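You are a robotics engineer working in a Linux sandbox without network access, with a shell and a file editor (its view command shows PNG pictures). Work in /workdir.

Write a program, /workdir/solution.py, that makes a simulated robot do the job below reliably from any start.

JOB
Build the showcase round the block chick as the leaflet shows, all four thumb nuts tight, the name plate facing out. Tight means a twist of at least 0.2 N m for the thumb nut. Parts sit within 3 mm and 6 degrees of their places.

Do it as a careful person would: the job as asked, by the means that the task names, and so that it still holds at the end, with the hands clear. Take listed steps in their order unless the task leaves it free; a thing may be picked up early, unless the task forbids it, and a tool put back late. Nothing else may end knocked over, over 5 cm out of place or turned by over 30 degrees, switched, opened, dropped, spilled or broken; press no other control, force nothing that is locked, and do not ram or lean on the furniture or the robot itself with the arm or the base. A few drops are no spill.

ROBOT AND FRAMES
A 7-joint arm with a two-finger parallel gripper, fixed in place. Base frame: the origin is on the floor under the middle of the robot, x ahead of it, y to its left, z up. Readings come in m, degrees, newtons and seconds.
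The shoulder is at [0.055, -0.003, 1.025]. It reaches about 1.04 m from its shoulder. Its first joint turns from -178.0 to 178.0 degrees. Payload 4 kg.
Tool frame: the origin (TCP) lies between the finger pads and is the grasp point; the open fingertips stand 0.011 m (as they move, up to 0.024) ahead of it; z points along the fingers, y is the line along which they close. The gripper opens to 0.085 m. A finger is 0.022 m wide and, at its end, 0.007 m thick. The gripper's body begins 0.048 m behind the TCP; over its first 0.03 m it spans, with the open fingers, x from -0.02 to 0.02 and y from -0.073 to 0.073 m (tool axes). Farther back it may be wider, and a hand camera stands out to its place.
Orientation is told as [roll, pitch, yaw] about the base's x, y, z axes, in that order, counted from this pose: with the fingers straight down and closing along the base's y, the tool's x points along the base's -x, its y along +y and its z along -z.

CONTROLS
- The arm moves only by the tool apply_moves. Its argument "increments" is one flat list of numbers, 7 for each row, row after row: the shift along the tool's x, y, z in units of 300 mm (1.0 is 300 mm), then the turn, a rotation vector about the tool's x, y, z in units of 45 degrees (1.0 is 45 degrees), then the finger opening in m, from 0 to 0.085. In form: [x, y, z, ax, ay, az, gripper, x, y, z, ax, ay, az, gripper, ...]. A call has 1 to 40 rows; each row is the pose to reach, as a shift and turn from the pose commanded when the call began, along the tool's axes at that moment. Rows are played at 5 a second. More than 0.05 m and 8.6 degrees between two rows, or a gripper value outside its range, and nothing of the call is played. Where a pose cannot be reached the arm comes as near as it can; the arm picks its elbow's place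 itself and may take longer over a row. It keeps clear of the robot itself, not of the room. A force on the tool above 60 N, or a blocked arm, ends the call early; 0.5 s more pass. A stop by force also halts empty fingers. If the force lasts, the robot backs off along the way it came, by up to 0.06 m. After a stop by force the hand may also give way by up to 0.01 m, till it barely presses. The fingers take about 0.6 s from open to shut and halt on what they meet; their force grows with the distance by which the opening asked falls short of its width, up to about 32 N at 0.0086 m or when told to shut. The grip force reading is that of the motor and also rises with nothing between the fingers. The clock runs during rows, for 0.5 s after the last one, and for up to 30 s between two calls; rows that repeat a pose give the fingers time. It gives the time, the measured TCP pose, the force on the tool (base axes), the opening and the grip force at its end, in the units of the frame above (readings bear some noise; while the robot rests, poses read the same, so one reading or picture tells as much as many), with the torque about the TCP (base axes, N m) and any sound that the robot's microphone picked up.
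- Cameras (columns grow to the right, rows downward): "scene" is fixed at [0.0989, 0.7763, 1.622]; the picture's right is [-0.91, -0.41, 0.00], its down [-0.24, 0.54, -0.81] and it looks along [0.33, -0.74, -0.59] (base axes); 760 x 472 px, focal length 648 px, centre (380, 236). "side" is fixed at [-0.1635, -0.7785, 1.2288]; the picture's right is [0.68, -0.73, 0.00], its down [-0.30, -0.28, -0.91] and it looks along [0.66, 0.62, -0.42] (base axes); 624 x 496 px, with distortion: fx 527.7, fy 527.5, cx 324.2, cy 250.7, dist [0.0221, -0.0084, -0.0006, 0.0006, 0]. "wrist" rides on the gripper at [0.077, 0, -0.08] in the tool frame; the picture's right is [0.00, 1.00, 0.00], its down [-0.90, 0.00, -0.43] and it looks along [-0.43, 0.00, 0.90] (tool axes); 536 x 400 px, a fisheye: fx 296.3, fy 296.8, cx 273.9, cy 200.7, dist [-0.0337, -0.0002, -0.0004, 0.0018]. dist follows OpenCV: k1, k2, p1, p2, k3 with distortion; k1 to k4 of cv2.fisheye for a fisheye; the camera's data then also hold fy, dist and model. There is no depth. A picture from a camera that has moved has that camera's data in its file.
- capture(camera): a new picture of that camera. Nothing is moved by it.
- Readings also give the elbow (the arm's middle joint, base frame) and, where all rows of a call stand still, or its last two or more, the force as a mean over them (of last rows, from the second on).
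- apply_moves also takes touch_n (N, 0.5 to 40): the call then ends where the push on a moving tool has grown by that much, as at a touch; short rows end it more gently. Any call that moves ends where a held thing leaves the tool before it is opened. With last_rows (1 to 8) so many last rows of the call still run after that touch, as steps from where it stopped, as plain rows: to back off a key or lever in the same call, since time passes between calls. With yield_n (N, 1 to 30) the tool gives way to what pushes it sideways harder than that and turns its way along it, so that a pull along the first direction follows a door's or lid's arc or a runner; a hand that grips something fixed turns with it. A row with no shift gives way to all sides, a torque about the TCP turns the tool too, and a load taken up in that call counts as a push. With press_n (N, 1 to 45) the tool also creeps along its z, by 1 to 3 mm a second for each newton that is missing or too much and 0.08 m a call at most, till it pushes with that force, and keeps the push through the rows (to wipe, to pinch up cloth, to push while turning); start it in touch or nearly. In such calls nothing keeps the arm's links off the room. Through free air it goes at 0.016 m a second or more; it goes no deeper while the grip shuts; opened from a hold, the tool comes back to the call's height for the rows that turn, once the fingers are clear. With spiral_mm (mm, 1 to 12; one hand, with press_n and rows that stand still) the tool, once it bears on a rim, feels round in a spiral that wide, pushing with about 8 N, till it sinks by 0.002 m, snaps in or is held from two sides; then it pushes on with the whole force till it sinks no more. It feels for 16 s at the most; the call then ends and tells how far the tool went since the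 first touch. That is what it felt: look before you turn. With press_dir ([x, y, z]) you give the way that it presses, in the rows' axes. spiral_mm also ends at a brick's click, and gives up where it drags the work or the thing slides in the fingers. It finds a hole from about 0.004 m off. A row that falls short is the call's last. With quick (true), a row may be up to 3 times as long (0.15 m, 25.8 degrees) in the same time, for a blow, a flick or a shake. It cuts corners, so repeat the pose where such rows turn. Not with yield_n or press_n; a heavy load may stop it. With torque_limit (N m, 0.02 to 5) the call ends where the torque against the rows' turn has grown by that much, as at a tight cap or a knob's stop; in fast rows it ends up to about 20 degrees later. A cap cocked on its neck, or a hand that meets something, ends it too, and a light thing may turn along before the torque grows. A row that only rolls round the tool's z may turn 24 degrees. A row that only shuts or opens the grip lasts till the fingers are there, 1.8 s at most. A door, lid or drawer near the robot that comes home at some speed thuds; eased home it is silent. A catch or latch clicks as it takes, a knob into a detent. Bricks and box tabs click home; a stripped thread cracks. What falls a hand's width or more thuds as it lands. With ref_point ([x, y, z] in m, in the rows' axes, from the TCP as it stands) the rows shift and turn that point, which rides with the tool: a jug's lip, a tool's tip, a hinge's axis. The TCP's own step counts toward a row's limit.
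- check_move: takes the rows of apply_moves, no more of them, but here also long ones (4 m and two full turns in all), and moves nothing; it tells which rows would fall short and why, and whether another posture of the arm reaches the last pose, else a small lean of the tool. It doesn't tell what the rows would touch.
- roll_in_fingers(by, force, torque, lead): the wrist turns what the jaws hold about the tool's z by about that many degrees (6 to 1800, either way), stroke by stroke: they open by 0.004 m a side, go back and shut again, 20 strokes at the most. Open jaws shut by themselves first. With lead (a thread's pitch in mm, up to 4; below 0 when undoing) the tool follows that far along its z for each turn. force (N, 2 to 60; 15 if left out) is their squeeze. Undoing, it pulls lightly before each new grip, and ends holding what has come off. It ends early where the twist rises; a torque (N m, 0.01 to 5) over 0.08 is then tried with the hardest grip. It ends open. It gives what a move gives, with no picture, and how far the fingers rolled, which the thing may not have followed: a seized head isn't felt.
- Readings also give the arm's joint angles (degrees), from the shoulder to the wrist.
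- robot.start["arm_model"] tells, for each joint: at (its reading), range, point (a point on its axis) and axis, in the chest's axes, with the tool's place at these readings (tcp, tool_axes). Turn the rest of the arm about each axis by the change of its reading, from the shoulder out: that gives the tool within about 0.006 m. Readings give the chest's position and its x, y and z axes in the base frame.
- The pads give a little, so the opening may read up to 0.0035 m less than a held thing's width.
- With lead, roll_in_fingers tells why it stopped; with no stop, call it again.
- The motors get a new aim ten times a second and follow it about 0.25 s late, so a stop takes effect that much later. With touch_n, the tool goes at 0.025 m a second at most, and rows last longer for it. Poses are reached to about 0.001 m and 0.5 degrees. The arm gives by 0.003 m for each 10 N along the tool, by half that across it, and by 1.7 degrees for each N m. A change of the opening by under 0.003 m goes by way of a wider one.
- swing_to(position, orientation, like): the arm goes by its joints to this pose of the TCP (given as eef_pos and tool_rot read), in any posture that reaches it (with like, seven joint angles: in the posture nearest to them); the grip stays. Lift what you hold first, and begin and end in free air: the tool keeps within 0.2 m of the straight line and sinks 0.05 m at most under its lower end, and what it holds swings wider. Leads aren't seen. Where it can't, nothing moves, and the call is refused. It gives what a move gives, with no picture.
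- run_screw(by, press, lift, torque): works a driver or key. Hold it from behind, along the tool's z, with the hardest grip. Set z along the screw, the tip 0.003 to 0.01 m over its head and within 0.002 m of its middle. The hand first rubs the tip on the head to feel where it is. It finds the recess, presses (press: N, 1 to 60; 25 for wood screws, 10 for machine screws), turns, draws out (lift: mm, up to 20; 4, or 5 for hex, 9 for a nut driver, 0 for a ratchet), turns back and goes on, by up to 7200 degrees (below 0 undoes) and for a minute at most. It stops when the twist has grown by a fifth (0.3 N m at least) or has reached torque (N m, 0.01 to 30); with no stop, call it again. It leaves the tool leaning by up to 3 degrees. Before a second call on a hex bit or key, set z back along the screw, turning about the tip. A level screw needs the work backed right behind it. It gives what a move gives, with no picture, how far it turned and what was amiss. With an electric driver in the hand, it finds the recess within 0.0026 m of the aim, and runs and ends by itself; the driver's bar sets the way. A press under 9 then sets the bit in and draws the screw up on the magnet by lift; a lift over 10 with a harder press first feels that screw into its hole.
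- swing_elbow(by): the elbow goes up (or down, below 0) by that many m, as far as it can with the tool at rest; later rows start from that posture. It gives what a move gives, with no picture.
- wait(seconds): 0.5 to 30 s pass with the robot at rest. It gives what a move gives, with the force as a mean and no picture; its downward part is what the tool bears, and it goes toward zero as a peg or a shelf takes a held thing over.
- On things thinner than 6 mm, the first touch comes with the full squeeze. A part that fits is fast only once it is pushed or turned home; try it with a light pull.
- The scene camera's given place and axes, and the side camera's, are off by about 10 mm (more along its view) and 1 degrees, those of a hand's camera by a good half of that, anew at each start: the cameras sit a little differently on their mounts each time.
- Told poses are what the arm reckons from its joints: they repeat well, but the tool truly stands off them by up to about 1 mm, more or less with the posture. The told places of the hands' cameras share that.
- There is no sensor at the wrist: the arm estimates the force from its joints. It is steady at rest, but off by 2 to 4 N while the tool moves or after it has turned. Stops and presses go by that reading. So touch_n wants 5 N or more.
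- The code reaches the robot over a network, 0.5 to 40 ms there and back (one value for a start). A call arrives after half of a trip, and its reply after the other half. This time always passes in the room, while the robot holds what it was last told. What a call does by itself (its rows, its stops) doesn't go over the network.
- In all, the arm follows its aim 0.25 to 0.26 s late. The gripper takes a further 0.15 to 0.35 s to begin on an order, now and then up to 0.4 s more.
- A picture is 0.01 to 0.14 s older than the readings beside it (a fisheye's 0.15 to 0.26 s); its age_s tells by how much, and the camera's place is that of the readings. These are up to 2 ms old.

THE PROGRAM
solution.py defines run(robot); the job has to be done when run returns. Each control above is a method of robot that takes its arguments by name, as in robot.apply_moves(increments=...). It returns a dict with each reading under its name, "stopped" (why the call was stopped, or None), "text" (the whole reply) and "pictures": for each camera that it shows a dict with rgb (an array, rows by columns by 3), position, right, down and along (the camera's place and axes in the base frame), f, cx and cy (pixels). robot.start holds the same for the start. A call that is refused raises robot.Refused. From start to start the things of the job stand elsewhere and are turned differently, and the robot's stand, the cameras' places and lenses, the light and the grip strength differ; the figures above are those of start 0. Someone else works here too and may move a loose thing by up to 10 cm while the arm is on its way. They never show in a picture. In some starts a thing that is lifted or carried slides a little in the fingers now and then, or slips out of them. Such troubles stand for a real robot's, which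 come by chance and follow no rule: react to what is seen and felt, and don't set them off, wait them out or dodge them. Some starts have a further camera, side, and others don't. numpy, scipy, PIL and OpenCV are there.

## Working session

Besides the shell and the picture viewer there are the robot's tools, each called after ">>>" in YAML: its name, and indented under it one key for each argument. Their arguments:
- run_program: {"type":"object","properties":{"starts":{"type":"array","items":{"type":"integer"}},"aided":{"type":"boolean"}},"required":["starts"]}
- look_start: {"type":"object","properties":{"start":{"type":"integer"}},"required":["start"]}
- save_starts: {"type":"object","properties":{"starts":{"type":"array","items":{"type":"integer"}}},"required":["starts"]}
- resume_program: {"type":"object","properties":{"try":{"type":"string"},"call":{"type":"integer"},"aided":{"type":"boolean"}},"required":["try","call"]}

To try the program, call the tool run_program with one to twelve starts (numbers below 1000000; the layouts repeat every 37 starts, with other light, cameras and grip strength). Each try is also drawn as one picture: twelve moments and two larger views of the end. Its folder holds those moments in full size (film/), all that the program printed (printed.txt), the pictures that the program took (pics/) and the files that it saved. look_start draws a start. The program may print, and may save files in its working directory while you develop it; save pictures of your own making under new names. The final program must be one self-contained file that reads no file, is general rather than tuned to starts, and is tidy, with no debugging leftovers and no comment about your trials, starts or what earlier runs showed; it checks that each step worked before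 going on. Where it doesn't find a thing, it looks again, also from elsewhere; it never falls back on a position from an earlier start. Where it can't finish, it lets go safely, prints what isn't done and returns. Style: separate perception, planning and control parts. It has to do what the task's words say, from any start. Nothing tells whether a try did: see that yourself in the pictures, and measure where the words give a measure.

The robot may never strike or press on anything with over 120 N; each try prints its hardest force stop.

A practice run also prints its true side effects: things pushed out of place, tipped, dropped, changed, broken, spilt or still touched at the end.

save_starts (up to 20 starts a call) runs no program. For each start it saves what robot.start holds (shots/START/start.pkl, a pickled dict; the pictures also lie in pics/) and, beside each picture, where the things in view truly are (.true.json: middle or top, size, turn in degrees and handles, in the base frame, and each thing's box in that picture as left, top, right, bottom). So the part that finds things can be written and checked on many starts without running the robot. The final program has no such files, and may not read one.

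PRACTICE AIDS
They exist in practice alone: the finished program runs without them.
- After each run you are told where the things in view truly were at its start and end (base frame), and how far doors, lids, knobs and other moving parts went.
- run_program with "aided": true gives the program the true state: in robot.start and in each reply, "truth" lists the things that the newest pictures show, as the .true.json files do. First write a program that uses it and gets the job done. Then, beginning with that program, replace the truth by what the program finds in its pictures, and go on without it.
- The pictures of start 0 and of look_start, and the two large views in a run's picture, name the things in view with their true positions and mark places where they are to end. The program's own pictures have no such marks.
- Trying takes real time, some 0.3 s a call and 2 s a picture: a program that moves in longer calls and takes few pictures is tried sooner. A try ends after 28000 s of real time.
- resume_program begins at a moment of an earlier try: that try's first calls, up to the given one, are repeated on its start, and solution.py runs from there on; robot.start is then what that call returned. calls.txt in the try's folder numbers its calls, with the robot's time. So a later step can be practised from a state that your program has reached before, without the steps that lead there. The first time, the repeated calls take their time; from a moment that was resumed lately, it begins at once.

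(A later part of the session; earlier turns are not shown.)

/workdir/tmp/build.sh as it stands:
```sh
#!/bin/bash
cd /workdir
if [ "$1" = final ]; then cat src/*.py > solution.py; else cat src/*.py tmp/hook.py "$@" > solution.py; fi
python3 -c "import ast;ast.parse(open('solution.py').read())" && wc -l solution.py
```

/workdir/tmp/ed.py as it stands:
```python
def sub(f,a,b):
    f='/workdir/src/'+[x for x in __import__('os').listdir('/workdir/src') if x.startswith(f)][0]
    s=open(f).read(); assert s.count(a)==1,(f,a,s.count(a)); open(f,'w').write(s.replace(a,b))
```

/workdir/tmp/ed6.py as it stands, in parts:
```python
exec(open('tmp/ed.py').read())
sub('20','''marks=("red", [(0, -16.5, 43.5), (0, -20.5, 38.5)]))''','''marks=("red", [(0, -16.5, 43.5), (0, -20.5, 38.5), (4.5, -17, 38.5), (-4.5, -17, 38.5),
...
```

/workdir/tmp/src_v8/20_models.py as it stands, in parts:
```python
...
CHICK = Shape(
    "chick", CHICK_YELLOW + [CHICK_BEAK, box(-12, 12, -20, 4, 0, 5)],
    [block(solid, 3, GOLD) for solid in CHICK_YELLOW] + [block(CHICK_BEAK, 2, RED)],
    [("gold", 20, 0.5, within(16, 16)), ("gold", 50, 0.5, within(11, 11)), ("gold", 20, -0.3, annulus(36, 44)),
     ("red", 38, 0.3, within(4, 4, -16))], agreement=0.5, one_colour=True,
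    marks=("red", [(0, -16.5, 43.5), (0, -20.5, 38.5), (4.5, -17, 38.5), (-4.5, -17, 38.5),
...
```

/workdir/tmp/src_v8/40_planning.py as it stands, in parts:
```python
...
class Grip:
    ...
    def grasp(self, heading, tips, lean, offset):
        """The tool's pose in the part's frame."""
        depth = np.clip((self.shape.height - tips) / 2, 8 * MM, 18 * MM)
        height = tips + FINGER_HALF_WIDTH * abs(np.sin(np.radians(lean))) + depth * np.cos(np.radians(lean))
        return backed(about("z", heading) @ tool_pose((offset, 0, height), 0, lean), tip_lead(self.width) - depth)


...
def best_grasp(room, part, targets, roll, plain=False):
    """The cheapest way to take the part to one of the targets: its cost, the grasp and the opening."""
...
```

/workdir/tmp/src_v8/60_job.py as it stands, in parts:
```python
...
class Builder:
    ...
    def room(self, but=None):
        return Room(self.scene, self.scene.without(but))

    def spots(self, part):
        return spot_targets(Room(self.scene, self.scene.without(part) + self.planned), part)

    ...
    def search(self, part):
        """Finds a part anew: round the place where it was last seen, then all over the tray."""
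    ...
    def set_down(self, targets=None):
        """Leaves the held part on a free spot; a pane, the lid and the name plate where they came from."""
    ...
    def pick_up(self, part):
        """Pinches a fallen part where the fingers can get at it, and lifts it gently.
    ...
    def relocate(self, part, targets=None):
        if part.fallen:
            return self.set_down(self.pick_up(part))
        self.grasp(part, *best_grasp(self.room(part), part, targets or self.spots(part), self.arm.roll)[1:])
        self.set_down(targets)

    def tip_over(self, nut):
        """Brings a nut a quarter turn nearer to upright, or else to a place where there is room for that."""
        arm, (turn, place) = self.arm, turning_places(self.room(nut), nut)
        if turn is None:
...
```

```bash
cd /workdir && cat src/20_models.py
```

```text
# ======================================================================== models
# Figures are in mm. A part's frame has its origin in the middle of its underside; its front is -y.
# A solid is a row (x0, x1, y0, y1, z0, z1, round). An edge sample is a row of its point, the normals
# of its two faces, the colour mix that falls across it, and whether it also shows from above as a crease.

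BRIGHT = np.array([0.33, 0.33, 0.33, 0.0])  # weights of red, green, blue and yellowness
WARM = np.array([0.7, 0.0, -0.7, 0.0])
RED = np.array([0.8, -0.4, -0.4, 0.0])
GOLD = np.array([0.0, 0.0, 0.0, 1.0])
MINT = np.array([-0.3, 0.6, 0.2, 0.0])
GREEN = np.array([-0.6, 1.0, -0.3, 0.0])
ANY = np.zeros(4)

ROD_PLACES = [(68, 68), (-68, 68), (-68, -68), (68, -68)]
ROD_TOP = 134
SLOT_Y = -96


def box(x0, x1, y0, y1, z0, z1):
    return [x0, x1, y0, y1, z0, z1, 0]


def slab(half_x, half_y, z0, z1, y=0):
    return box(-half_x, half_x, y - half_y, y + half_y, z0, z1)


def disc(radius, z0, z1, x=0, y=0):
    return [x - radius, x + radius, y - radius, y + radius, z0, z1, 1]


def samples(points, first, second, mix, crease=False):
    columns = np.broadcast_arrays(np.asarray(points, float) * MM, first, second)
    return np.hstack([*columns, np.tile([*mix, crease], (len(points), 1))])


def circle(radius, x=0, y=0, count=32):
    """An outline, as points and outward normals."""
    angles = np.arange(count) * 2 * np.pi / count
    normals = np.stack([np.cos(angles), np.sin(angles)], 1)
    return normals * radius + (x, y), normals


def polygon(corners, step):
    points, normals = [], []
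    for start, end in zip(np.array(corners, float), np.roll(corners, -1, 0)):
        length = np.linalg.norm(end - start)
        count = max(1, int(length / step))
        points += [start + (end - start) * (k + 1) / (count + 1) for k in range(count)]
        normals += [np.array([end[1] - start[1], start[0] - end[0]]) / length] * count
    return np.array(points), np.array(normals)


def rectangle(solid, step):
    x0, x1, y0, y1 = solid[:4]
    return polygon([(x0, y0), (x1, y0), (x1, y1), (x0, y1)], step)


def sides(xs, ys, axis):
    """Two opposite sides of a rectangle, which face along the axis."""
    points = np.array([(x, y) for x in xs for y in ys])
    return points, np.sign(points) * axis


def fourfold(corners, step):
    turns = ([[1, 0], [0, 1]], [[0, 1], [-1, 0]], [[-1, 0], [0, -1]], [[0, -1], [1, 0]])
    return polygon(np.vstack([np.array(corners) @ turn for turn in turns]), step)


def edge(outline, height, mix, face=1, crease=False, hole=False):
    """The samples of an outline at a height, as the edge of a face that looks up (1) or down (-1)."""
    points, normals = (np.pad(values, ((0, 0), (0, 1))) for values in outline)
    return samples(points + height * UP, face * UP, -normals if hole else normals, mix, crease)


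def prism(outline, bottom, top, mix, hole=False):
    return np.vstack([edge(outline, top, mix, hole=hole), edge(outline, bottom, mix, face=-1, hole=hole)])


def uprights(solid, step, mix, crease=False):
    heights = np.arange(solid[4] + step / 2, solid[5], step)
    return np.vstack([samples([(x, y, z) for z in heights], [sx, 0, 0], [0, sy, 0], mix, crease)
                      for x, sx in zip(solid[0:2], (-1, 1)) for y, sy in zip(solid[2:4], (-1, 1))])


def ribs(radius, heights, mix):
    """The samples of the upright edges of a twelve-sided prism."""
    normals = np.pad(circle(1, count=24)[1], ((0, 0), (0, 1)))
    return np.vstack([samples(radius * normals[::2] + z * UP, np.roll(normals, 1, 0)[::2], normals[1::2], mix) for z in heights])


def block(solid, step, mix):
    return np.vstack([prism(rectangle(solid, step), solid[4], solid[5], mix), uprights(solid, step, mix)])


def tipped(edges, height):
    """Edge samples whose z axis is laid along x, at a height."""
    edges[:, :9] = carry(about("y", 90), edges[:, :9].reshape(-1, 3, 3)).reshape(-1, 9)
    edges[:, 2] += height * MM
    return edges


def skin(solid, step=4):
    """Points on the top and the sides of a solid."""
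    x0, x1, y0, y1, z0, z1, is_round = solid
    axes = [np.linspace(a, b, 2 + int((b - a) / step)) for a, b in ((x0, x1), (y0, y1), (z0, z1))]
    points = np.stack(np.meshgrid(*axes), -1).reshape(-1, 3)
    points = points[np.isin(points[:, 0], (x0, x1)) | np.isin(points[:, 1], (y0, y1)) | (points[:, 2] == z1)]
    if is_round:
        middle = np.array([x0 + x1, y0 + y1]) / 2
        offset = points[:, :2] - middle
        points[:, :2] = middle + offset * (np.abs(offset).max(1) / (np.hypot(*offset.T) + 1e-9))[:, None]
    return points * MM


def corners_of(boxes):
    return np.stack([boxes[:, (x, y, z)] for x in (0, 1) for y in (2, 3) for z in (4, 5)], 1)


def inside(solids, points):
    """Which of the points lie in one of the solids."""
    offset = (2 * points[:, None] - solids[:, 0:6:2] - solids[:, 1:6:2]) / (solids[:, 1:6:2] - solids[:, 0:6:2])
    return np.any((abs(offset).max(2) < 1) & (solids[:, 6] * np.hypot(offset[..., 0], offset[..., 1]) < 1), 1)


def covers(solid, point, margin=0.0):
    """Whether a point lies in the solid's outline, as seen from above."""
    offset = (2 * point[:2] - solid[0:4:2] - solid[1:4:2]) / (solid[1:4:2] - solid[0:4:2] + 2 * margin)
    return np.linalg.norm(offset, 2 if solid[6] else np.inf) < 1


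def within(half_x, half_y, y=0):
    return lambda u, v: (abs(u) < half_x) & (abs(v - y) < half_y)


def border(inner_x, inner_y, width):
    return lambda u, v: within(inner_x + width, inner_y + width)(u, v) & ~within(inner_x, inner_y)(u, v)


def annulus(inner, outer):
    return lambda u, v: (np.hypot(u, v) >= inner) & (np.hypot(u, v) < outer)


class Shape:
    """What a thing is like: its solids, its edges, and the pattern of colours by which it is found.

    pattern: rows (colour, height, weight, region). repeat: the turn after which it looks the same (0 if round).
    held_edges: those that show in the hand, if they differ. agreement: the least share of its edges that a true find has.
    fallen_edges: those that show however it lies. patches: its colour then, and how many pixels wide that is at most.
    marks: a colour and the points of its surface that have it; they tell its front from its other sides.
    """

    def __init__(self, name, solids, edges=(), pattern=(), repeat=360, held_edges=(), fallen_edges=(), agreement=0.55,
                 patches=None, marks=None, one_colour=False, clear=False):
        self.name, self.pattern, self.repeat, self.agreement = name, pattern, repeat, agreement
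        self.patches, self.marks, self.one_colour, self.clear = patches, marks, one_colour, clear
        self.solids = np.array(solids, float) * ([MM] * 6 + [1])
        self.edges = np.vstack([np.zeros((0, 14)), *edges])
        self.held_edges, self.fallen_edges = (np.vstack(edges) if edges else self.edges for edges in (held_edges, fallen_edges))
        self.skin = np.vstack([skin(solid) for solid in solids])
        self.corners = corners_of(self.solids).reshape(-1, 3)
        self.height = self.solids[:, 5].max()
        self.radius = np.hypot(self.skin[:, 0], self.skin[:, 1]).max()


TRAY_HALF = (390, 156)
MAT_OVER_TABLE = 9
TRAY = Shape(
    "tray",
    [slab(394, 2, -9, 7, y) for y in (-158, 158)] + [box(x - 2, x + 2, -160, 160, -9, 7) for x in (-392, 392)],
    [prism(rectangle(slab(*TRAY_HALF, 0, 0), 14), 0, 6, WARM, hole=True)],
    [("blue", 0, 1, border(360, 126, 28)), ("blue", 0, -1, border(394, 160, 28))], repeat=180, agreement=0.4)

SLOT_SOLID = slab(40.5, 7.7, 18, 26, SLOT_Y)
SLOT = Shape(
    "slot", [SLOT_SOLID],
    [edge(rectangle(SLOT_SOLID, 7), 26, BRIGHT, crease=True),
     edge(rectangle(slab(37, 3.2, 0, 0, SLOT_Y), 7), 26, BRIGHT, crease=True, hole=True)])

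BASE = Shape(
    "base",
    [box(-88, 88, -108, 88, 0, 18), slab(79, 56.6, 18, 21), slab(56.6, 79, 18, 21), SLOT_SOLID, disc(4, 21, 41)]
    + [disc(2.5, 18, ROD_TOP, x, y) for x, y in ROD_PLACES],
    [prism(rectangle(box(-88, 88, -108, 88, 0, 0), 8), 0, 18, WARM),
     prism(fourfold([(56.6, -79), (56.6, -56.6), (79, -56.6)], 7), 18, 21, -WARM), SLOT.edges]
    + [edge(circle(2.5, x, y, 12), ROD_TOP, BRIGHT) for x, y in ROD_PLACES],
    [("dark", 20, 0.6, lambda u, v: within(76, 76)(u, v) & (np.hypot(u, v) > 50) & (np.minimum(abs(u), abs(v)) < 55)),
     ("brown", 20, 0.4, lambda u, v: within(86, 12, -94)(u, v) & (abs(u) > 44)),
     ("dark", 20, -0.5, border(82, 82, 16))])

BEARING = Shape(
    "bearing", [disc(21, 0, 10)],
    [edge(circle(21, count=48), 10, BRIGHT, crease=True), edge(circle(5.1, count=16), 10, BRIGHT, crease=True, hole=True)],
    [("white", 10, 1, annulus(7, 19)), ("white", 10, -1, annulus(24, 30)), ("blue", 0, 0.3, annulus(24, 30))], repeat=0)

TURNTABLE = Shape(
    "turntable", [disc(48, 0, 6), disc(22.6, 6, 18), disc(3, 18, 27)],
    [prism(circle(48, count=72), 0, 6, RED), edge(circle(3, count=12), 27, -RED)],
    [("red", 5, 1, annulus(24, 46)), ("red", 5, -1, annulus(52, 62))], repeat=0)

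CHICK_YELLOW = [slab(12.8, 12.8, 30, 54), slab(12.4, 20.6, 5, 30), slab(20.4, 12.5, 5, 30), slab(4.5, 4.5, 14, 29, 24)]
CHICK_BEAK = slab(4, 4, 34, 43, -16)
CHICK = Shape(
    "chick", CHICK_YELLOW + [CHICK_BEAK, box(-12, 12, -20, 4, 0, 5)],
    [block(solid, 3, GOLD) for solid in CHICK_YELLOW] + [block(CHICK_BEAK, 2, RED)],
    [("gold", 20, 0.5, within(16, 16)), ("gold", 50, 0.5, within(11, 11)), ("gold", 20, -0.3, annulus(36, 44)),
     ("red", 38, 0.3, within(4, 4, -16))], agreement=0.5, one_colour=True,
    marks=("red", [(0, -16.5, 43.5), (0, -20.5, 38.5), (4.5, -17, 38.5), (-4.5, -17, 38.5),
                   (12.5, -8, 2), (-12.5, -8, 2), (0, -8, -0.5)]))

ROD_TIP = Shape("rod tip", [disc(2.5, -10, 0)], [edge(circle(2.5, count=32), 0, BRIGHT)], repeat=0)

POST_TOP = [edge(fourfold([(3.7, -10.2), (10.2, -10.2), (10.2, -3.7), (5.8, -3.7), (5.8, 3.7)], 2), 100, BRIGHT, crease=True),
            edge(rectangle(slab(3.2, 3.2, 0, 0), 2.5), 100, BRIGHT, crease=True, hole=True)]
POST_RAILS = [np.vstack(rows) for rows in zip(sides((-9, -6, 6, 9), (-11, 11), (0, 1)), sides((-11, 11), (-9, -6, 6, 9), (1, 0)))]
POST = Shape(
    "post", [slab(11, 11, 0, 100)], POST_TOP,
    [("white", 100, 1, lambda u, v: within(11, 11)(u, v) & (np.minimum(abs(u), abs(v)) > 3)),
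     ("white", 100, -1, border(14, 14, 6)), ("blue", 0, 0.4, border(14, 14, 6))], repeat=90,
    held_edges=[*POST_TOP, uprights(slab(11, 11, 0, 60), 6, ANY),
                edge(fourfold([(4, -11), (11, -11), (11, -4)], 1.4), 0, ANY, face=-1)],
    fallen_edges=[uprights(slab(11, 11, 0, 100), 9, ANY, crease=True),
                  *(edge(POST_RAILS, height, ANY, face, crease=True) for height, face in ((0, -1), (100, 1)))],
    patches=("white", 45))

PANE_SIDES = sides(np.linspace(-57, 57, 16), (-2.2, 2.2), (0, 1))
PANE_ENDS = sides((-61.5, 61.5), np.linspace(-0.6, 0.6, 10), (1, 0))
PANE = Shape(
    "pane", [slab(61.5, 2, 0, 95)], [edge(PANE_SIDES, 95, MINT, crease=True), prism(PANE_ENDS, 0, 95, MINT)],
    [("mint", 95, 1, within(60, 2.1)), ("mint", 95, -1, border(63, 5, 5)), ("blue", 0, 0.4, border(63, 10, 15))],
    repeat=180, agreement=0.5, clear=True,
    held_edges=[prism(PANE_SIDES, 0, 95, ANY), edge(PANE_ENDS, 95, ANY, crease=True), edge(PANE_ENDS, 0, MINT, face=-1),
                uprights(slab(61.5, 2.2, 0, 80), 10, MINT)],
    fallen_edges=[*(prism(PANE_SIDES, z, z + 1, GREEN) for z in (-0.5, 94.5)),
                  *(uprights(box(x, x + 1, -2.2, 2.2, 0, 95), 8, GREEN) for x in (-62, 61))],
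    patches=("green", 11))
PANE_RIM = Shape("rim", [slab(64, 4.5, z - 3, z + 3) for z in (0, 95)] + [box(x - 3, x + 3, -4.5, 4.5, 0, 95) for x in (-61, 61)])

LID = Shape(
    "lid", [slab(82, 82, 0, 8.5), disc(13.5, 8.5, 24), disc(16, 24, 32)],
    [prism(rectangle(slab(82, 82, 0, 0), 8), 0, 8.5, WARM), edge(rectangle(slab(54, 54, 0, 0), 8), 8.5, WARM, crease=True, hole=True),
     edge(circle(16), 32, GOLD)],
    [("brown", 8, 1, border(57, 57, 23)), ("brown", 8, -0.5, border(38, 38, 13)), ("brown", 8, -0.5, border(85, 85, 10))],
    repeat=90)

NUT_PATTERN = [("gold", 4, 1, annulus(0, 11)), ("gold", 4, -1, annulus(19, 24))]
NUT = Shape(
    "nut", [disc(13.2, 4, 11.5), disc(7.5, 0, 4), disc(9.5, 11.5, 14)],
    [edge(circle(13.8, count=56), 11.5, GOLD), edge(circle(12, count=24), 0, GOLD, face=-1)],
    NUT_PATTERN, repeat=0, agreement=0.45,
    held_edges=[edge(circle(14.4, count=56), 11.5, GOLD), edge(circle(13.3, count=56), 4.5, ANY, face=-1)])
NUT_UPSIDE_DOWN = Shape(
    "nut", [disc(13.2, 0, 10), disc(6.5, 10, 14)],
    [prism(circle(13.6, count=48), 1, 9.5, GOLD), edge(circle(2.5, count=16), 14, BRIGHT, crease=True, hole=True)],
    NUT_PATTERN, repeat=0, agreement=0.45)
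NUT_ON_EDGE = Shape(  # its top faces +x
    "nut", [slab(4, half, 13.2 - rise, 13.2 + rise) for half, rise in ((3.5, 13.2), (9.3, 9.3), (13.2, 3.5))]
    + [box(-8, -4, -6, 6, 7, 19)],
    [tipped(edges, 14) for edges in (prism(circle(12.2, count=48), -4.75, 5, GOLD), edge(circle(6.5), -8.25, GOLD, face=-1),
                                     ribs(12.4, (-3, -1, 1, 3), GOLD))],
    NUT_PATTERN, agreement=0.45, one_colour=True)
NUTS = (NUT_UPSIDE_DOWN, NUT_ON_EDGE, NUT)  # each is a quarter turn from the last
HEAD_HEIGHTS = np.array([5, 13.2, 9]) * MM  # of the middle of the nut's head, in each case

PLATE_EDGES = [edge(rectangle(slab(36, 2.3, 0, 0), 3), 27.5, GOLD), uprights(slab(36, 2.3, 8, 28), 2, GOLD)]
PLATE = Shape(
    "name plate", [slab(36, 2, 0, 28)], PLATE_EDGES,
    [("gold", 25, 1, within(35, 2.1)), ("gold", 25, -1, lambda u, v: within(42, 17)(u, v) & (abs(v) > 11))], repeat=180,
    held_edges=[*PLATE_EDGES, edge(rectangle(slab(34, 2.3, 0, 0), 3), 0, GOLD, face=-1)])

HOLDERS = {POST: Shape("stud", [disc(3, 0, 16)]), PANE: Shape("rack", [slab(43, 6.5, 0, 15)], clear=True),
           PLATE: Shape("rack", [slab(26, 6, 0, 6)], clear=True)}

WIDEST = 0.085
FINGER_HALF_WIDTH = 0.011
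CAMERA_PLACE = np.array([0.077, 0.0, -0.08])
CAMERA_AXIS = np.array([-0.43, 0.0, 0.903])


def tip_lead(opening):
    """How far the fingertips stand ahead of the TCP."""
    return np.interp(opening, [0, 0.027, 0.042, 0.06, 0.085], [0.024, 0.0234, 0.0218, 0.0185, 0.011])


@lru_cache
def hand_boxes(opening, shut_to):
    """The hand's half on the side of +y as it shuts, in the tool frame; the first four boxes are the finger."""
    inner, pad, tip, root = shut_to / 2 / MM, opening / 2 / MM, tip_lead(shut_to) / MM, tip_lead(opening) / MM
    return np.array([
        (-11, 11, inner, pad + 8, root - 18, tip), (-11, 11, inner, pad + 13, root - 38, tip - 18),
        (-14, 14, inner + 2, pad + 31, root - 58, tip - 38), (-20, 20, inner + 2, max(pad + 31, 64), -98, min(tip - 56, -40)),
        (-20, 20, 0, 45, -330, -48), (-38, 38, 0, 42, -330, -98), (-54, 0, 0, 24, -330, -80), (60, 104, 0, 22, -330, -78),
        (0, 60, 0, 22, -330, -98), (-42, 92, 0, 46, -330, -133)]) * MM


@lru_cache
def hand_corners(opening, shut_to):
    corners = corners_of(hand_boxes(opening, shut_to))
    return np.hstack([corners, corners * (1, -1, 1)])
```

```bash
cd /workdir && python3 - <<'E'
exec(open('tmp/ed.py').read())
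sub('60', '''        if part.fallen:
            return self.set_down(self.pick_up(part))
        self.grasp(part, *best_grasp(self.room(part), part, targets or self.spots(part), self.arm.roll)[1:])
        self.set_down(targets)
''', '''        if part.fallen:
            targets = self.pick_up(part)
        else:
            self.grasp(part, *best_grasp(self.room(part), part, targets or self.spots(part), self.arm.roll)[1:])
        self.set_down(targets)
        if part.shape is CHICK:  # which way it faces shows best when it stands free
            self.search(part)
''')
E
tmp/build.sh && python3 -c "import solution" && rm -f log.txt
```

```text
2328 solution.py
```

>>> run_program:
  starts: [200,201,202,203,204,205,206,207,208,209,210,211]
  aided: false

```text
start 200: the program ran to its end; ended at 1069 s after 464 calls; force stops 0; side effects: none; picture: runs/030_start200/film.png
truly, at the start (base frame, m): showcase base middle [0.58, 0.276, 0.816], turned -45.0 degrees; thrust bearing middle [0.554, 0.088, 0.754], turned -19.0 degrees; red turntable middle [0.724, -0.054, 0.762], turned 138.0 degrees; block chick middle [0.416, 0.144, 0.771], turned -77.0 degrees; showcase lid middle [0.806, 0.092, 0.765], turned -45.0 degrees; slotted post middle [0.364, 0.301, 0.799], turned -45.0 degrees; clear pane middle [0.279, 0.407, 0.797], turned -45.0 degrees; slotted post middle [0.414, 0.35, 0.799], turned -45.0 degrees; clear pane middle [0.322, 0.449, 0.797], turned -45.0 degrees; slotted post middle [0.463, 0.4, 0.799], turned -45.0 degrees; clear pane middle [0.364, 0.491, 0.797], turned -45.0 degrees; slotted post middle [0.513, 0.449, 0.799], turned -45.0 degrees; clear pane middle [0.407, 0.534, 0.797], turned -45.0 degrees; name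 plate middle [0.742, 0.226, 0.763], turned -45.0 degrees; thumb nut middle [0.545, 0.422, 0.756], turned 162.0 degrees; thumb nut middle [0.365, 0.201, 0.747], turned -106.0 degrees
truly, at the end (base frame, m): showcase base middle [0.552, 0.274, 0.816], turned -43.0 degrees; thrust bearing middle [0.559, 0.281, 0.776], turned 0.0 degrees; red turntable middle [0.558, 0.282, 0.794], turned 170.0 degrees; block chick middle [0.561, 0.285, 0.826], turned -43.0 degrees; showcase lid middle [0.56, 0.281, 0.883], turned -43.0 degrees; slotted post middle [0.655, 0.285, 0.817], turned -43.0 degrees; clear pane middle [0.605, 0.332, 0.819], turned -43.0 degrees; slotted post middle [0.556, 0.378, 0.817], turned -43.0 degrees; clear pane middle [0.609, 0.235, 0.819], turned -133.0 degrees; slotted post middle [0.561, 0.185, 0.817], turned -43.0 degrees; clear pane middle [0.509, 0.329, 0.819], turned -133.0 degrees; slotted post middle [0.462, 0.278, 0.817], turned -42.0 degrees; clear pane middle [0.511, 0.232, 0.819], turned -43.0 degrees; name plate middle [0.493, 0.211, 0.781], turned -42.0 degrees; thumb nut middle [0.462, 0.278, 0.882], turned -157.0 degrees; thumb nut middle [0.655, 0.284, 0.882], turned -24.0 degrees
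pane: it has slid in the fingers; trying again
The showcase is built.

start 201: the program ran to its end; ended at 1037 s after 450 calls; force stops 0; side effects: none; picture: runs/030_start201/film.png
truly, at the start (base frame, m): showcase base middle [0.544, 0.24, 0.816], turned -45.0 degrees; thrust bearing middle [0.373, 0.109, 0.745], turned -119.0 degrees; red turntable middle [0.675, -0.067, 0.762], turned -45.0 degrees; block chick middle [0.58, 0.078, 0.776], turned -115.0 degrees; showcase lid middle [0.771, 0.057, 0.765], turned -45.0 degrees; slotted post middle [0.329, 0.265, 0.799], turned -45.0 degrees; clear pane middle [0.244, 0.371, 0.797], turned -45.0 degrees; slotted post middle [0.378, 0.315, 0.799], turned -45.0 degrees; clear pane middle [0.286, 0.414, 0.797], turned -45.0 degrees; slotted post middle [0.428, 0.364, 0.799], turned -45.0 degrees; clear pane middle [0.329, 0.456, 0.797], turned -45.0 degrees; slotted post middle [0.477, 0.414, 0.799], turned -45.0 degrees; clear pane middle [0.371, 0.499, 0.797], turned -45.0 degrees; name plate middle [0.707, 0.191, 0.763], turned -45.0 degrees; thumb nut middle [0.201, 0.333, 0.756], turned 67.0 degrees; thumb nut middle [0.445, 0.089, 0.756], turned -25.0 degrees
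truly, at the end (base frame, m): showcase base middle [0.535, 0.254, 0.816], turned -45.0 degrees; thrust bearing middle [0.542, 0.261, 0.776], turned -103.0 degrees; red turntable middle [0.542, 0.262, 0.794], turned -15.0 degrees; block chick middle [0.545, 0.265, 0.826], turned -44.0 degrees; showcase lid middle [0.542, 0.262, 0.883], turned -45.0 degrees; slotted post middle [0.639, 0.262, 0.817], turned -45.0 degrees; clear pane middle [0.591, 0.31, 0.819], turned -45.0 degrees; slotted post middle [0.542, 0.357, 0.817], turned -45.0 degrees; clear pane middle [0.591, 0.214, 0.819], turned -135.0 degrees; slotted post middle [0.543, 0.165, 0.817], turned -45.0 degrees; clear pane middle [0.494, 0.31, 0.819], turned -135.0 degrees; slotted post middle [0.446, 0.261, 0.817], turned -44.0 degrees; clear pane middle [0.495, 0.213, 0.819], turned -45.0 degrees; name plate middle [0.475, 0.192, 0.781], turned -45.0 degrees; thumb nut middle [0.638, 0.262, 0.882], turned 148.0 degrees; thumb nut middle [0.541, 0.357, 0.882], turned 63.0 degrees
The showcase is built.

start 202: the program ran to its end; ended at 1004 s after 443 calls; force stops 0; side effects: none; picture: runs/030_start202/film.png
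truly, at the start (base frame, m): showcase base middle [0.502, -0.035, 0.816], turned 169.0 degrees; thrust bearing middle [0.351, -0.177, 0.754], turned 85.0 degrees; red turntable middle [0.373, -0.401, 0.762], turned -142.0 degrees; block chick middle [0.484, -0.215, 0.776], turned -90.0 degrees; showcase lid middle [0.535, -0.355, 0.765], turned -90.0 degrees; slotted post middle [0.37, 0.105, 0.799], turned -90.0 degrees; clear pane middle [0.385, 0.24, 0.797], turned -90.0 degrees; slotted post middle [0.44, 0.105, 0.799], turned -90.0 degrees; clear pane middle [0.445, 0.24, 0.797], turned -90.0 degrees; slotted post middle [0.51, 0.105, 0.799], turned -90.0 degrees; clear pane middle [0.505, 0.24, 0.797], turned -90.0 degrees; slotted post middle [0.58, 0.105, 0.799], turned -90.0 degrees; clear pane middle [0.565, 0.24, 0.797], turned -90.0 degrees; name plate middle [0.585, -0.215, 0.763], turned -90.0 degrees; thumb nut middle [0.289, -0.132, 0.747], turned -127.0 degrees; thumb nut middle [0.428, -0.203, 0.756], turned 29.0 degrees
truly, at the end (base frame, m): showcase base middle [0.471, -0.027, 0.816], turned 169.0 degrees; thrust bearing middle [0.469, -0.036, 0.776], turned 134.0 degrees; red turntable middle [0.47, -0.036, 0.794], turned -94.0 degrees; block chick middle [0.469, -0.041, 0.826], turned 168.0 degrees; showcase lid middle [0.47, -0.037, 0.883], turned -101.0 degrees; slotted post middle [0.55, 0.017, 0.817], turned -102.0 degrees; clear pane middle [0.537, -0.049, 0.819], turned -101.0 degrees; slotted post middle [0.523, -0.117, 0.817], turned -102.0 degrees; clear pane middle [0.484, 0.031, 0.819], turned 168.0 degrees; slotted post middle [0.417, 0.044, 0.817], turned -101.0 degrees; clear pane middle [0.457, -0.103, 0.819], turned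 169.0 degrees; slotted post middle [0.389, -0.09, 0.817], turned -102.0 degrees; clear pane middle [0.403, -0.023, 0.819], turned -102.0 degrees; name plate middle [0.489, 0.058, 0.781], turned 169.0 degrees; thumb nut middle [0.549, 0.017, 0.882], turned -2.0 degrees; thumb nut middle [0.416, 0.044, 0.882], turned 125.0 degrees
The showcase is built.

start 203: the program ran to its end; ended at 1056 s after 462 calls; force stops 0; side effects: none; picture: runs/030_start203/film.png
truly, at the start (base frame, m): showcase base middle [0.505, -0.115, 0.816], turned -90.0 degrees; thrust bearing middle [0.39, -0.291, 0.754], turned 5.0 degrees; red turntable middle [0.379, -0.403, 0.762], turned 107.0 degrees; block chick middle [0.355, -0.224, 0.776], turned -178.0 degrees; showcase lid middle [0.535, -0.405, 0.765], turned -90.0 degrees; slotted post middle [0.37, 0.055, 0.799], turned -90.0 degrees; clear pane middle [0.385, 0.19, 0.797], turned -90.0 degrees; slotted post middle [0.44, 0.055, 0.799], turned -90.0 degrees; clear pane middle [0.445, 0.19, 0.797], turned -90.0 degrees; slotted post middle [0.51, 0.055, 0.799], turned -90.0 degrees; clear pane middle [0.505, 0.19, 0.797], turned -90.0 degrees; slotted post middle [0.58, 0.055, 0.799], turned -90.0 degrees; clear pane middle [0.565, 0.19, 0.797], turned -90.0 degrees; name plate middle [0.585, -0.265, 0.763], turned -90.0 degrees; thumb nut middle [0.283, -0.256, 0.747], turned -50.0 degrees; thumb nut middle [0.519, 0.006, 0.756], turned 143.0 degrees
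truly, at the end (base frame, m): showcase base middle [0.502, -0.101, 0.816], turned -90.0 degrees; red turntable middle [0.512, -0.101, 0.794], turned 152.0 degrees; block chick middle [0.517, -0.101, 0.826], turned -90.0 degrees; showcase lid middle [0.511, -0.101, 0.883], turned -90.0 degrees; slotted post middle [0.58, -0.169, 0.817], turned -89.0 degrees; clear pane middle [0.58, -0.102, 0.819], turned -90.0 degrees; slotted post middle [0.58, -0.033, 0.817], turned -89.0 degrees; clear pane middle [0.512, -0.169, 0.819], turned 180.0 degrees; slotted post middle [0.443, -0.169, 0.817], turned -89.0 degrees; clear pane middle [0.511, -0.033, 0.819], turned 180.0 degrees; slotted post middle [0.443, -0.033, 0.817], turned -92.0 degrees; clear pane middle [0.442, -0.101, 0.819], turned -90.0 degrees; name plate middle [0.416, -0.101, 0.781], turned -91.0 degrees; thumb nut middle [0.444, -0.169, 0.882], turned 14.0 degrees; thumb nut middle [0.444, -0.033, 0.882], turned -154.0 degrees; thumb nut middle [0.58, -0.033, 0.882], turned -33.0 degrees
lid: it doesn't lie as it did; trying again
nut: the fingers didn't shut on it; trying again
The showcase is built.

start 204: the program ran to its end; ended at 1110 s after 480 calls; force stops 0; side effects: none; picture: runs/030_start204/film.png
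truly, at the start (base frame, m): showcase base middle [0.509, 0.346, 0.816], turned -45.0 degrees; thrust bearing middle [0.429, 0.127, 0.745], turned 163.0 degrees; red turntable middle [0.636, 0.027, 0.762], turned -44.0 degrees; block chick middle [0.522, 0.124, 0.776], turned 122.0 degrees; showcase lid middle [0.735, 0.163, 0.765], turned -45.0 degrees; slotted post middle [0.293, 0.371, 0.799], turned -45.0 degrees; clear pane middle [0.209, 0.477, 0.797], turned -45.0 degrees; slotted post middle [0.343, 0.421, 0.799], turned -45.0 degrees; clear pane middle [0.251, 0.52, 0.797], turned -45.0 degrees; slotted post middle [0.392, 0.47, 0.799], turned -45.0 degrees; clear pane middle [0.293, 0.562, 0.797], turned -45.0 degrees; slotted post middle [0.442, 0.52, 0.799], turned -45.0 degrees; clear pane middle [0.336, 0.605, 0.797], turned -45.0 degrees; name plate middle [0.672, 0.297, 0.763], turned -45.0 degrees; thumb nut middle [0.152, 0.391, 0.747], turned -123.0 degrees; thumb nut middle [0.375, 0.396, 0.756], turned -148.0 degrees
truly, at the end (base frame, m): showcase base middle [0.493, 0.345, 0.816], turned -44.0 degrees; thrust bearing middle [0.5, 0.352, 0.776], turned 179.0 degrees; red turntable middle [0.5, 0.353, 0.794], turned -13.0 degrees; block chick middle [0.503, 0.356, 0.826], turned -45.0 degrees; showcase lid middle [0.5, 0.353, 0.883], turned -44.0 degrees; slotted post middle [0.596, 0.354, 0.817], turned -44.0 degrees; clear pane middle [0.547, 0.401, 0.819], turned -44.0 degrees; slotted post middle [0.498, 0.449, 0.817], turned -45.0 degrees; clear pane middle [0.549, 0.305, 0.819], turned -135.0 degrees; slotted post middle [0.501, 0.256, 0.817], turned -44.0 degrees; clear pane middle [0.45, 0.4, 0.819], turned -134.0 degrees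; slotted post middle [0.403, 0.351, 0.817], turned -44.0 degrees; clear pane middle [0.452, 0.304, 0.819], turned -44.0 degrees; name plate middle [0.432, 0.283, 0.781], turned -45.0 degrees; thumb nut middle [0.596, 0.353, 0.882], turned 168.0 degrees; thumb nut middle [0.498, 0.448, 0.882], turned -131.0 degrees
turntable: something is in the fingers' way; trying again
The showcase is built.

start 205: the program ran to its end; ended at 1039 s after 470 calls; force stops 0; side effects: none; picture: runs/030_start205/film.png
truly, at the start (base frame, m): showcase base middle [0.474, 0.311, 0.816], turned -45.0 degrees; thrust bearing middle [0.511, 0.059, 0.754], turned 168.0 degrees; red turntable middle [0.605, 0.004, 0.762], turned -45.0 degrees; block chick middle [0.565, 0.19, 0.776], turned -45.0 degrees; showcase lid middle [0.7, 0.127, 0.765], turned -45.0 degrees; slotted post middle [0.258, 0.336, 0.799], turned -45.0 degrees; clear pane middle [0.173, 0.442, 0.797], turned -45.0 degrees; slotted post middle [0.308, 0.385, 0.799], turned -45.0 degrees; clear pane middle [0.216, 0.484, 0.797], turned -45.0 degrees; slotted post middle [0.357, 0.435, 0.799], turned -45.0 degrees; clear pane middle [0.258, 0.527, 0.797], turned -45.0 degrees; slotted post middle [0.407, 0.484, 0.799], turned -45.0 degrees; clear pane middle [0.301, 0.569, 0.797], turned -45.0 degrees; name plate middle [0.636, 0.262, 0.763], turned -45.0 degrees; thumb nut middle [0.089, 0.457, 0.756], turned -80.0 degrees; thumb nut middle [0.33, 0.157, 0.747], turned 129.0 degrees
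truly, at the end (base frame, m): showcase base middle [0.465, 0.332, 0.816], turned -45.0 degrees; thrust bearing middle [0.472, 0.34, 0.776], turned -163.0 degrees; red turntable middle [0.473, 0.339, 0.794], turned 0.0 degrees; block chick middle [0.476, 0.342, 0.826], turned -45.0 degrees; showcase lid middle [0.473, 0.339, 0.883], turned -45.0 degrees; slotted post middle [0.569, 0.339, 0.817], turned -44.0 degrees; clear pane middle [0.521, 0.387, 0.819], turned -45.0 degrees; slotted post middle [0.473, 0.435, 0.817], turned -45.0 degrees; clear pane middle [0.522, 0.291, 0.819], turned -135.0 degrees; slotted post middle [0.473, 0.243, 0.817], turned -46.0 degrees; clear pane middle [0.425, 0.387, 0.819], turned -135.0 degrees; slotted post middle [0.375, 0.339, 0.817], turned -46.0 degrees; clear pane middle [0.425, 0.291, 0.819], turned -45.0 degrees; name plate middle [0.404, 0.271, 0.781], turned -46.0 degrees; thumb nut middle [0.376, 0.339, 0.882], turned 33.0 degrees; thumb nut middle [0.472, 0.435, 0.882], turned -119.0 degrees
nut: the fingers didn't shut on it; trying again
nut: it doesn't lie as it did; trying again
The showcase is built.

start 206: the program ran to its end; ended at 1004 s after 446 calls; force stops 0; side effects: none; picture: runs/030_start206/film.png
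truly, at the start (base frame, m): showcase base middle [0.474, 0.311, 0.816], turned -45.0 degrees; thrust bearing middle [0.479, 0.11, 0.754], turned -132.0 degrees; red turntable middle [0.605, 0.004, 0.762], turned -45.0 degrees; block chick middle [0.587, 0.221, 0.776], turned 124.0 degrees; showcase lid middle [0.7, 0.127, 0.765], turned -45.0 degrees; slotted post middle [0.258, 0.336, 0.799], turned -45.0 degrees; clear pane middle [0.173, 0.442, 0.797], turned -45.0 degrees; slotted post middle [0.308, 0.385, 0.799], turned -45.0 degrees; clear pane middle [0.216, 0.484, 0.797], turned -45.0 degrees; slotted post middle [0.357, 0.435, 0.799], turned -45.0 degrees; clear pane middle [0.258, 0.527, 0.797], turned -45.0 degrees; slotted post middle [0.407, 0.484, 0.799], turned -45.0 degrees; clear pane middle [0.301, 0.569, 0.797], turned -45.0 degrees; name plate middle [0.636, 0.262, 0.763], turned -45.0 degrees; thumb nut middle [0.426, 0.066, 0.747], turned 73.0 degrees; thumb nut middle [0.199, 0.275, 0.747], turned 132.0 degrees
truly, at the end (base frame, m): showcase base middle [0.463, 0.33, 0.816], turned -44.0 degrees; thrust bearing middle [0.471, 0.337, 0.776], turned -101.0 degrees; red turntable middle [0.47, 0.337, 0.794], turned 0.0 degrees; block chick middle [0.474, 0.339, 0.826], turned -45.0 degrees; showcase lid middle [0.47, 0.337, 0.883], turned -44.0 degrees; slotted post middle [0.566, 0.338, 0.817], turned -44.0 degrees; clear pane middle [0.518, 0.385, 0.819], turned -45.0 degrees; slotted post middle [0.469, 0.434, 0.817], turned -44.0 degrees; clear pane middle [0.52, 0.29, 0.819], turned -134.0 degrees; slotted post middle [0.471, 0.241, 0.817], turned -45.0 degrees; clear pane middle [0.422, 0.385, 0.819], turned -134.0 degrees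; slotted post middle [0.374, 0.336, 0.817], turned -44.0 degrees; clear pane middle [0.422, 0.288, 0.819], turned -44.0 degrees; name plate middle [0.403, 0.268, 0.781], turned -45.0 degrees; thumb nut middle [0.374, 0.336, 0.882], turned -177.0 degrees; thumb nut middle [0.566, 0.338, 0.882], turned 76.0 degrees
pane: it has slid in the fingers; trying again
The showcase is built.

start 207: the program ran to its end; ended at 1034 s after 469 calls; force stops 0; side effects: none; picture: runs/030_start207/film.png
truly, at the start (base frame, m): showcase base middle [0.505, -0.165, 0.816], turned -90.0 degrees; thrust bearing middle [0.535, -0.297, 0.754], turned 124.0 degrees; red turntable middle [0.373, -0.46, 0.762], turned -156.0 degrees; block chick middle [0.446, -0.31, 0.776], turned 147.0 degrees; showcase lid middle [0.535, -0.455, 0.765], turned -90.0 degrees; slotted post middle [0.37, 0.005, 0.799], turned -90.0 degrees; clear pane middle [0.385, 0.14, 0.797], turned -90.0 degrees; slotted post middle [0.44, 0.005, 0.799], turned -90.0 degrees; clear pane middle [0.445, 0.14, 0.797], turned -90.0 degrees; slotted post middle [0.51, 0.005, 0.799], turned -90.0 degrees; clear pane middle [0.505, 0.14, 0.797], turned -90.0 degrees; slotted post middle [0.58, 0.005, 0.799], turned -90.0 degrees; clear pane middle [0.565, 0.14, 0.797], turned -90.0 degrees; name plate middle [0.585, -0.315, 0.763], turned -90.0 degrees; thumb nut middle [0.287, -0.069, 0.747], turned -70.0 degrees; thumb nut middle [0.349, 0.118, 0.756], turned 164.0 degrees
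truly, at the end (base frame, m): showcase base middle [0.506, -0.151, 0.816], turned -90.0 degrees; thrust bearing middle [0.516, -0.151, 0.776], turned 138.0 degrees; red turntable middle [0.516, -0.151, 0.794], turned -126.0 degrees; block chick middle [0.521, -0.15, 0.826], turned -89.0 degrees; showcase lid middle [0.517, -0.151, 0.883], turned -90.0 degrees; slotted post middle [0.585, -0.218, 0.817], turned -89.0 degrees; clear pane middle [0.585, -0.151, 0.819], turned -90.0 degrees; slotted post middle [0.584, -0.081, 0.817], turned -89.0 degrees; clear pane middle [0.518, -0.219, 0.819], turned -180.0 degrees; slotted post middle [0.449, -0.219, 0.817], turned -89.0 degrees; clear pane middle [0.516, -0.083, 0.819], turned -180.0 degrees; slotted post middle [0.447, -0.083, 0.817], turned -89.0 degrees; clear pane middle [0.448, -0.151, 0.819], turned -89.0 degrees; name plate middle [0.42, -0.152, 0.781], turned -90.0 degrees; thumb nut middle [0.584, -0.218, 0.882], turned 107.0 degrees; thumb nut middle [0.583, -0.082, 0.882], turned 107.0 degrees
post: it slipped out of the fingers; trying again
nut: it slipped out of the fingers; trying again
The showcase is built.

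start 208: the program ran to its end; ended at 1016 s after 454 calls; force stops 0; side effects: none; picture: runs/030_start208/film.png
truly, at the start (base frame, m): showcase base middle [0.509, 0.346, 0.816], turned -45.0 degrees; thrust bearing middle [0.506, 0.128, 0.754], turned 96.0 degrees; red turntable middle [0.64, 0.039, 0.762], turned -45.0 degrees; block chick middle [0.57, 0.214, 0.776], turned 145.0 degrees; showcase lid middle [0.735, 0.163, 0.765], turned -45.0 degrees; slotted post middle [0.293, 0.371, 0.799], turned -45.0 degrees; clear pane middle [0.209, 0.477, 0.797], turned -45.0 degrees; slotted post middle [0.343, 0.421, 0.799], turned -45.0 degrees; clear pane middle [0.251, 0.52, 0.797], turned -45.0 degrees; slotted post middle [0.392, 0.47, 0.799], turned -45.0 degrees; clear pane middle [0.293, 0.562, 0.797], turned -45.0 degrees; slotted post middle [0.442, 0.52, 0.799], turned -45.0 degrees; clear pane middle [0.336, 0.605, 0.797], turned -45.0 degrees; name plate middle [0.672, 0.297, 0.763], turned -45.0 degrees; thumb nut middle [0.552, 0.078, 0.756], turned -72.0 degrees; thumb nut middle [0.189, 0.443, 0.756], turned -63.0 degrees
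truly, at the end (base frame, m): showcase base middle [0.498, 0.354, 0.816], turned -44.0 degrees; thrust bearing middle [0.505, 0.36, 0.776], turned 139.0 degrees; red turntable middle [0.506, 0.361, 0.794], turned -14.0 degrees; block chick middle [0.508, 0.363, 0.826], turned -43.0 degrees; showcase lid middle [0.506, 0.361, 0.883], turned -44.0 degrees; slotted post middle [0.602, 0.363, 0.817], turned -42.0 degrees; clear pane middle [0.553, 0.411, 0.819], turned -44.0 degrees; slotted post middle [0.504, 0.457, 0.817], turned -43.0 degrees; clear pane middle [0.556, 0.314, 0.819], turned -134.0 degrees; slotted post middle [0.508, 0.265, 0.817], turned -44.0 degrees; clear pane middle [0.458, 0.408, 0.819], turned -134.0 degrees; slotted post middle [0.41, 0.359, 0.817], turned -44.0 degrees; clear pane middle [0.459, 0.313, 0.819], turned -44.0 degrees; name plate middle [0.439, 0.291, 0.781], turned -44.0 degrees; thumb nut middle [0.409, 0.359, 0.882], turned 25.0 degrees; thumb nut middle [0.507, 0.265, 0.882], turned -151.0 degrees
bearing: the fingers didn't shut on it; trying again
The showcase is built.

start 209: the program ran to its end; ended at 1067 s after 460 calls; force stops 0; side effects: none; picture: runs/030_start209/film.png
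truly, at the start (base frame, m): showcase base middle [0.438, 0.346, 0.816], turned -45.0 degrees; thrust bearing middle [0.463, 0.104, 0.754], turned -143.0 degrees; red turntable middle [0.569, 0.039, 0.762], turned -45.0 degrees; block chick middle [0.505, 0.223, 0.776], turned -162.0 degrees; showcase lid middle [0.665, 0.163, 0.765], turned -45.0 degrees; slotted post middle [0.223, 0.371, 0.799], turned -45.0 degrees; clear pane middle [0.138, 0.477, 0.797], turned -45.0 degrees; slotted post middle [0.272, 0.421, 0.799], turned -45.0 degrees; clear pane middle [0.18, 0.52, 0.797], turned -45.0 degrees; slotted post middle [0.322, 0.47, 0.799], turned -45.0 degrees; clear pane middle [0.223, 0.562, 0.797], turned -45.0 degrees; slotted post middle [0.371, 0.52, 0.799], turned -45.0 degrees; clear pane middle [0.265, 0.605, 0.797], turned -45.0 degrees; name plate middle [0.601, 0.297, 0.763], turned -45.0 degrees; thumb nut middle [0.389, 0.109, 0.75], turned 106.0 degrees; thumb nut middle [0.258, 0.308, 0.756], turned 52.0 degrees
truly, at the end (base frame, m): showcase base middle [0.431, 0.356, 0.816], turned -45.0 degrees; thrust bearing middle [0.438, 0.364, 0.776], turned -112.0 degrees; red turntable middle [0.438, 0.364, 0.794], turned -2.0 degrees; block chick middle [0.441, 0.366, 0.826], turned -45.0 degrees; showcase lid middle [0.439, 0.364, 0.883], turned -45.0 degrees; slotted post middle [0.535, 0.364, 0.817], turned -44.0 degrees; clear pane middle [0.487, 0.412, 0.819], turned -45.0 degrees; slotted post middle [0.438, 0.46, 0.817], turned -44.0 degrees; clear pane middle [0.488, 0.316, 0.819], turned -134.0 degrees; slotted post middle [0.439, 0.267, 0.817], turned -46.0 degrees; clear pane middle [0.39, 0.412, 0.819], turned -135.0 degrees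; slotted post middle [0.342, 0.363, 0.817], turned -45.0 degrees; clear pane middle [0.391, 0.315, 0.819], turned -45.0 degrees; name plate middle [0.37, 0.295, 0.781], turned -45.0 degrees; thumb nut middle [0.534, 0.364, 0.882], turned -157.0 degrees; thumb nut middle [0.437, 0.46, 0.882], turned 27.0 degrees
chick: it slipped out of the fingers; trying again
post: it slipped out of the fingers; trying again
The showcase is built.

start 210: the program ran to its end; ended at 1173 s after 846 calls; force stops 0; side effects: none; picture: runs/030_start210/film.png
truly, at the start (base frame, m): showcase base middle [0.58, 0.346, 0.816], turned -45.0 degrees; thrust bearing middle [0.579, 0.129, 0.754], turned 39.0 degrees; red turntable middle [0.711, 0.039, 0.762], turned -45.0 degrees; block chick middle [0.69, 0.223, 0.776], turned 47.0 degrees; showcase lid middle [0.806, 0.163, 0.765], turned -45.0 degrees; slotted post middle [0.364, 0.371, 0.799], turned -45.0 degrees; clear pane middle [0.279, 0.477, 0.797], turned -45.0 degrees; slotted post middle [0.414, 0.421, 0.799], turned -45.0 degrees; clear pane middle [0.322, 0.52, 0.797], turned -45.0 degrees; slotted post middle [0.463, 0.47, 0.799], turned -45.0 degrees; clear pane middle [0.364, 0.562, 0.797], turned -45.0 degrees; slotted post middle [0.513, 0.52, 0.799], turned -45.0 degrees; clear pane middle [0.407, 0.605, 0.797], turned -45.0 degrees; name plate middle [0.742, 0.297, 0.763], turned -45.0 degrees; thumb nut middle [0.483, 0.161, 0.75], turned -109.0 degrees; thumb nut middle [0.214, 0.473, 0.756], turned 150.0 degrees
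truly, at the end (base frame, m): showcase base middle [0.546, 0.336, 0.816], turned -43.0 degrees; thrust bearing middle [0.553, 0.343, 0.776], turned 93.0 degrees; red turntable middle [0.553, 0.343, 0.794], turned -13.0 degrees; block chick middle [0.556, 0.347, 0.826], turned -43.0 degrees; showcase lid middle [0.805, 0.164, 0.765], turned -44.0 degrees; slotted post middle [0.65, 0.346, 0.817], turned -43.0 degrees; clear pane middle [0.601, 0.393, 0.819], turned -43.0 degrees; slotted post middle [0.55, 0.44, 0.817], turned -42.0 degrees; clear pane middle [0.604, 0.296, 0.819], turned -133.0 degrees; slotted post middle [0.555, 0.246, 0.817], turned -43.0 degrees; clear pane middle [0.504, 0.391, 0.819], turned -133.0 degrees; slotted post middle [0.457, 0.341, 0.817], turned -44.0 degrees; clear pane middle [0.506, 0.293, 0.819], turned -44.0 degrees; name plate middle [0.743, 0.297, 0.763], turned -45.0 degrees; thumb nut middle [0.483, 0.16, 0.75], turned -109.0 degrees; thumb nut middle [0.214, 0.473, 0.756], turned 150.0 degrees
bearing: the fingers didn't shut on it; trying again
lid: it doesn't go in; trying again
lid: it doesn't go in; trying again
lid: it doesn't go in; trying again
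lid: it doesn't go in; trying again
lid: it doesn't go in; trying again
lid: it doesn't go in; trying again
lid: it doesn't go in; trying again
lid: it doesn't go in; trying again
Stopped: the lid went wrong 8 times.
Not in place or not tight: lid, nut, nut, nut, nut, name plate.

start 211: the program ran to its end; ended at 1122 s after 488 calls; force stops 0; side effects: none; picture: runs/030_start211/film.png
truly, at the start (base frame, m): showcase base middle [0.414, 0.358, 0.816], turned 134.0 degrees; thrust bearing middle [0.472, 0.11, 0.754], turned 65.0 degrees; red turntable middle [0.569, 0.039, 0.762], turned -45.0 degrees; block chick middle [0.52, 0.251, 0.776], turned 128.0 degrees; showcase lid middle [0.665, 0.163, 0.765], turned -45.0 degrees; slotted post middle [0.223, 0.371, 0.799], turned -45.0 degrees; clear pane middle [0.138, 0.477, 0.797], turned -45.0 degrees; slotted post middle [0.272, 0.421, 0.799], turned -45.0 degrees; clear pane middle [0.18, 0.52, 0.797], turned -45.0 degrees; slotted post middle [0.322, 0.47, 0.799], turned -45.0 degrees; clear pane middle [0.223, 0.562, 0.797], turned -45.0 degrees; slotted post middle [0.371, 0.52, 0.799], turned -45.0 degrees; clear pane middle [0.265, 0.605, 0.797], turned -45.0 degrees; name plate middle [0.601, 0.297, 0.763], turned -45.0 degrees; thumb nut middle [0.563, 0.284, 0.756], turned 43.0 degrees; thumb nut middle [0.419, 0.069, 0.747], turned -11.0 degrees
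truly, at the end (base frame, m): showcase base middle [0.415, 0.359, 0.816], turned 135.0 degrees; thrust bearing middle [0.409, 0.351, 0.776], turned 94.0 degrees; red turntable middle [0.408, 0.351, 0.794], turned 0.0 degrees; block chick middle [0.406, 0.349, 0.826], turned 135.0 degrees; showcase lid middle [0.409, 0.352, 0.883], turned -46.0 degrees; slotted post middle [0.41, 0.448, 0.817], turned -45.0 degrees; clear pane middle [0.458, 0.401, 0.819], turned -46.0 degrees; slotted post middle [0.505, 0.351, 0.817], turned -46.0 degrees; clear pane middle [0.361, 0.401, 0.819], turned -136.0 degrees; slotted post middle [0.312, 0.353, 0.817], turned -45.0 degrees; clear pane middle [0.457, 0.304, 0.819], turned -135.0 degrees; slotted post middle [0.408, 0.256, 0.817], turned -46.0 degrees; clear pane middle [0.36, 0.304, 0.819], turned -45.0 degrees; name plate middle [0.477, 0.419, 0.781], turned 135.0 degrees; thumb nut middle [0.408, 0.255, 0.882], turned 143.0 degrees; thumb nut middle [0.504, 0.351, 0.882], turned 77.0 degrees
chick: it slipped out of the fingers; trying again
chick: it slipped out of the fingers; trying again
chick: it has slid in the fingers; trying again
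The showcase is built.
```

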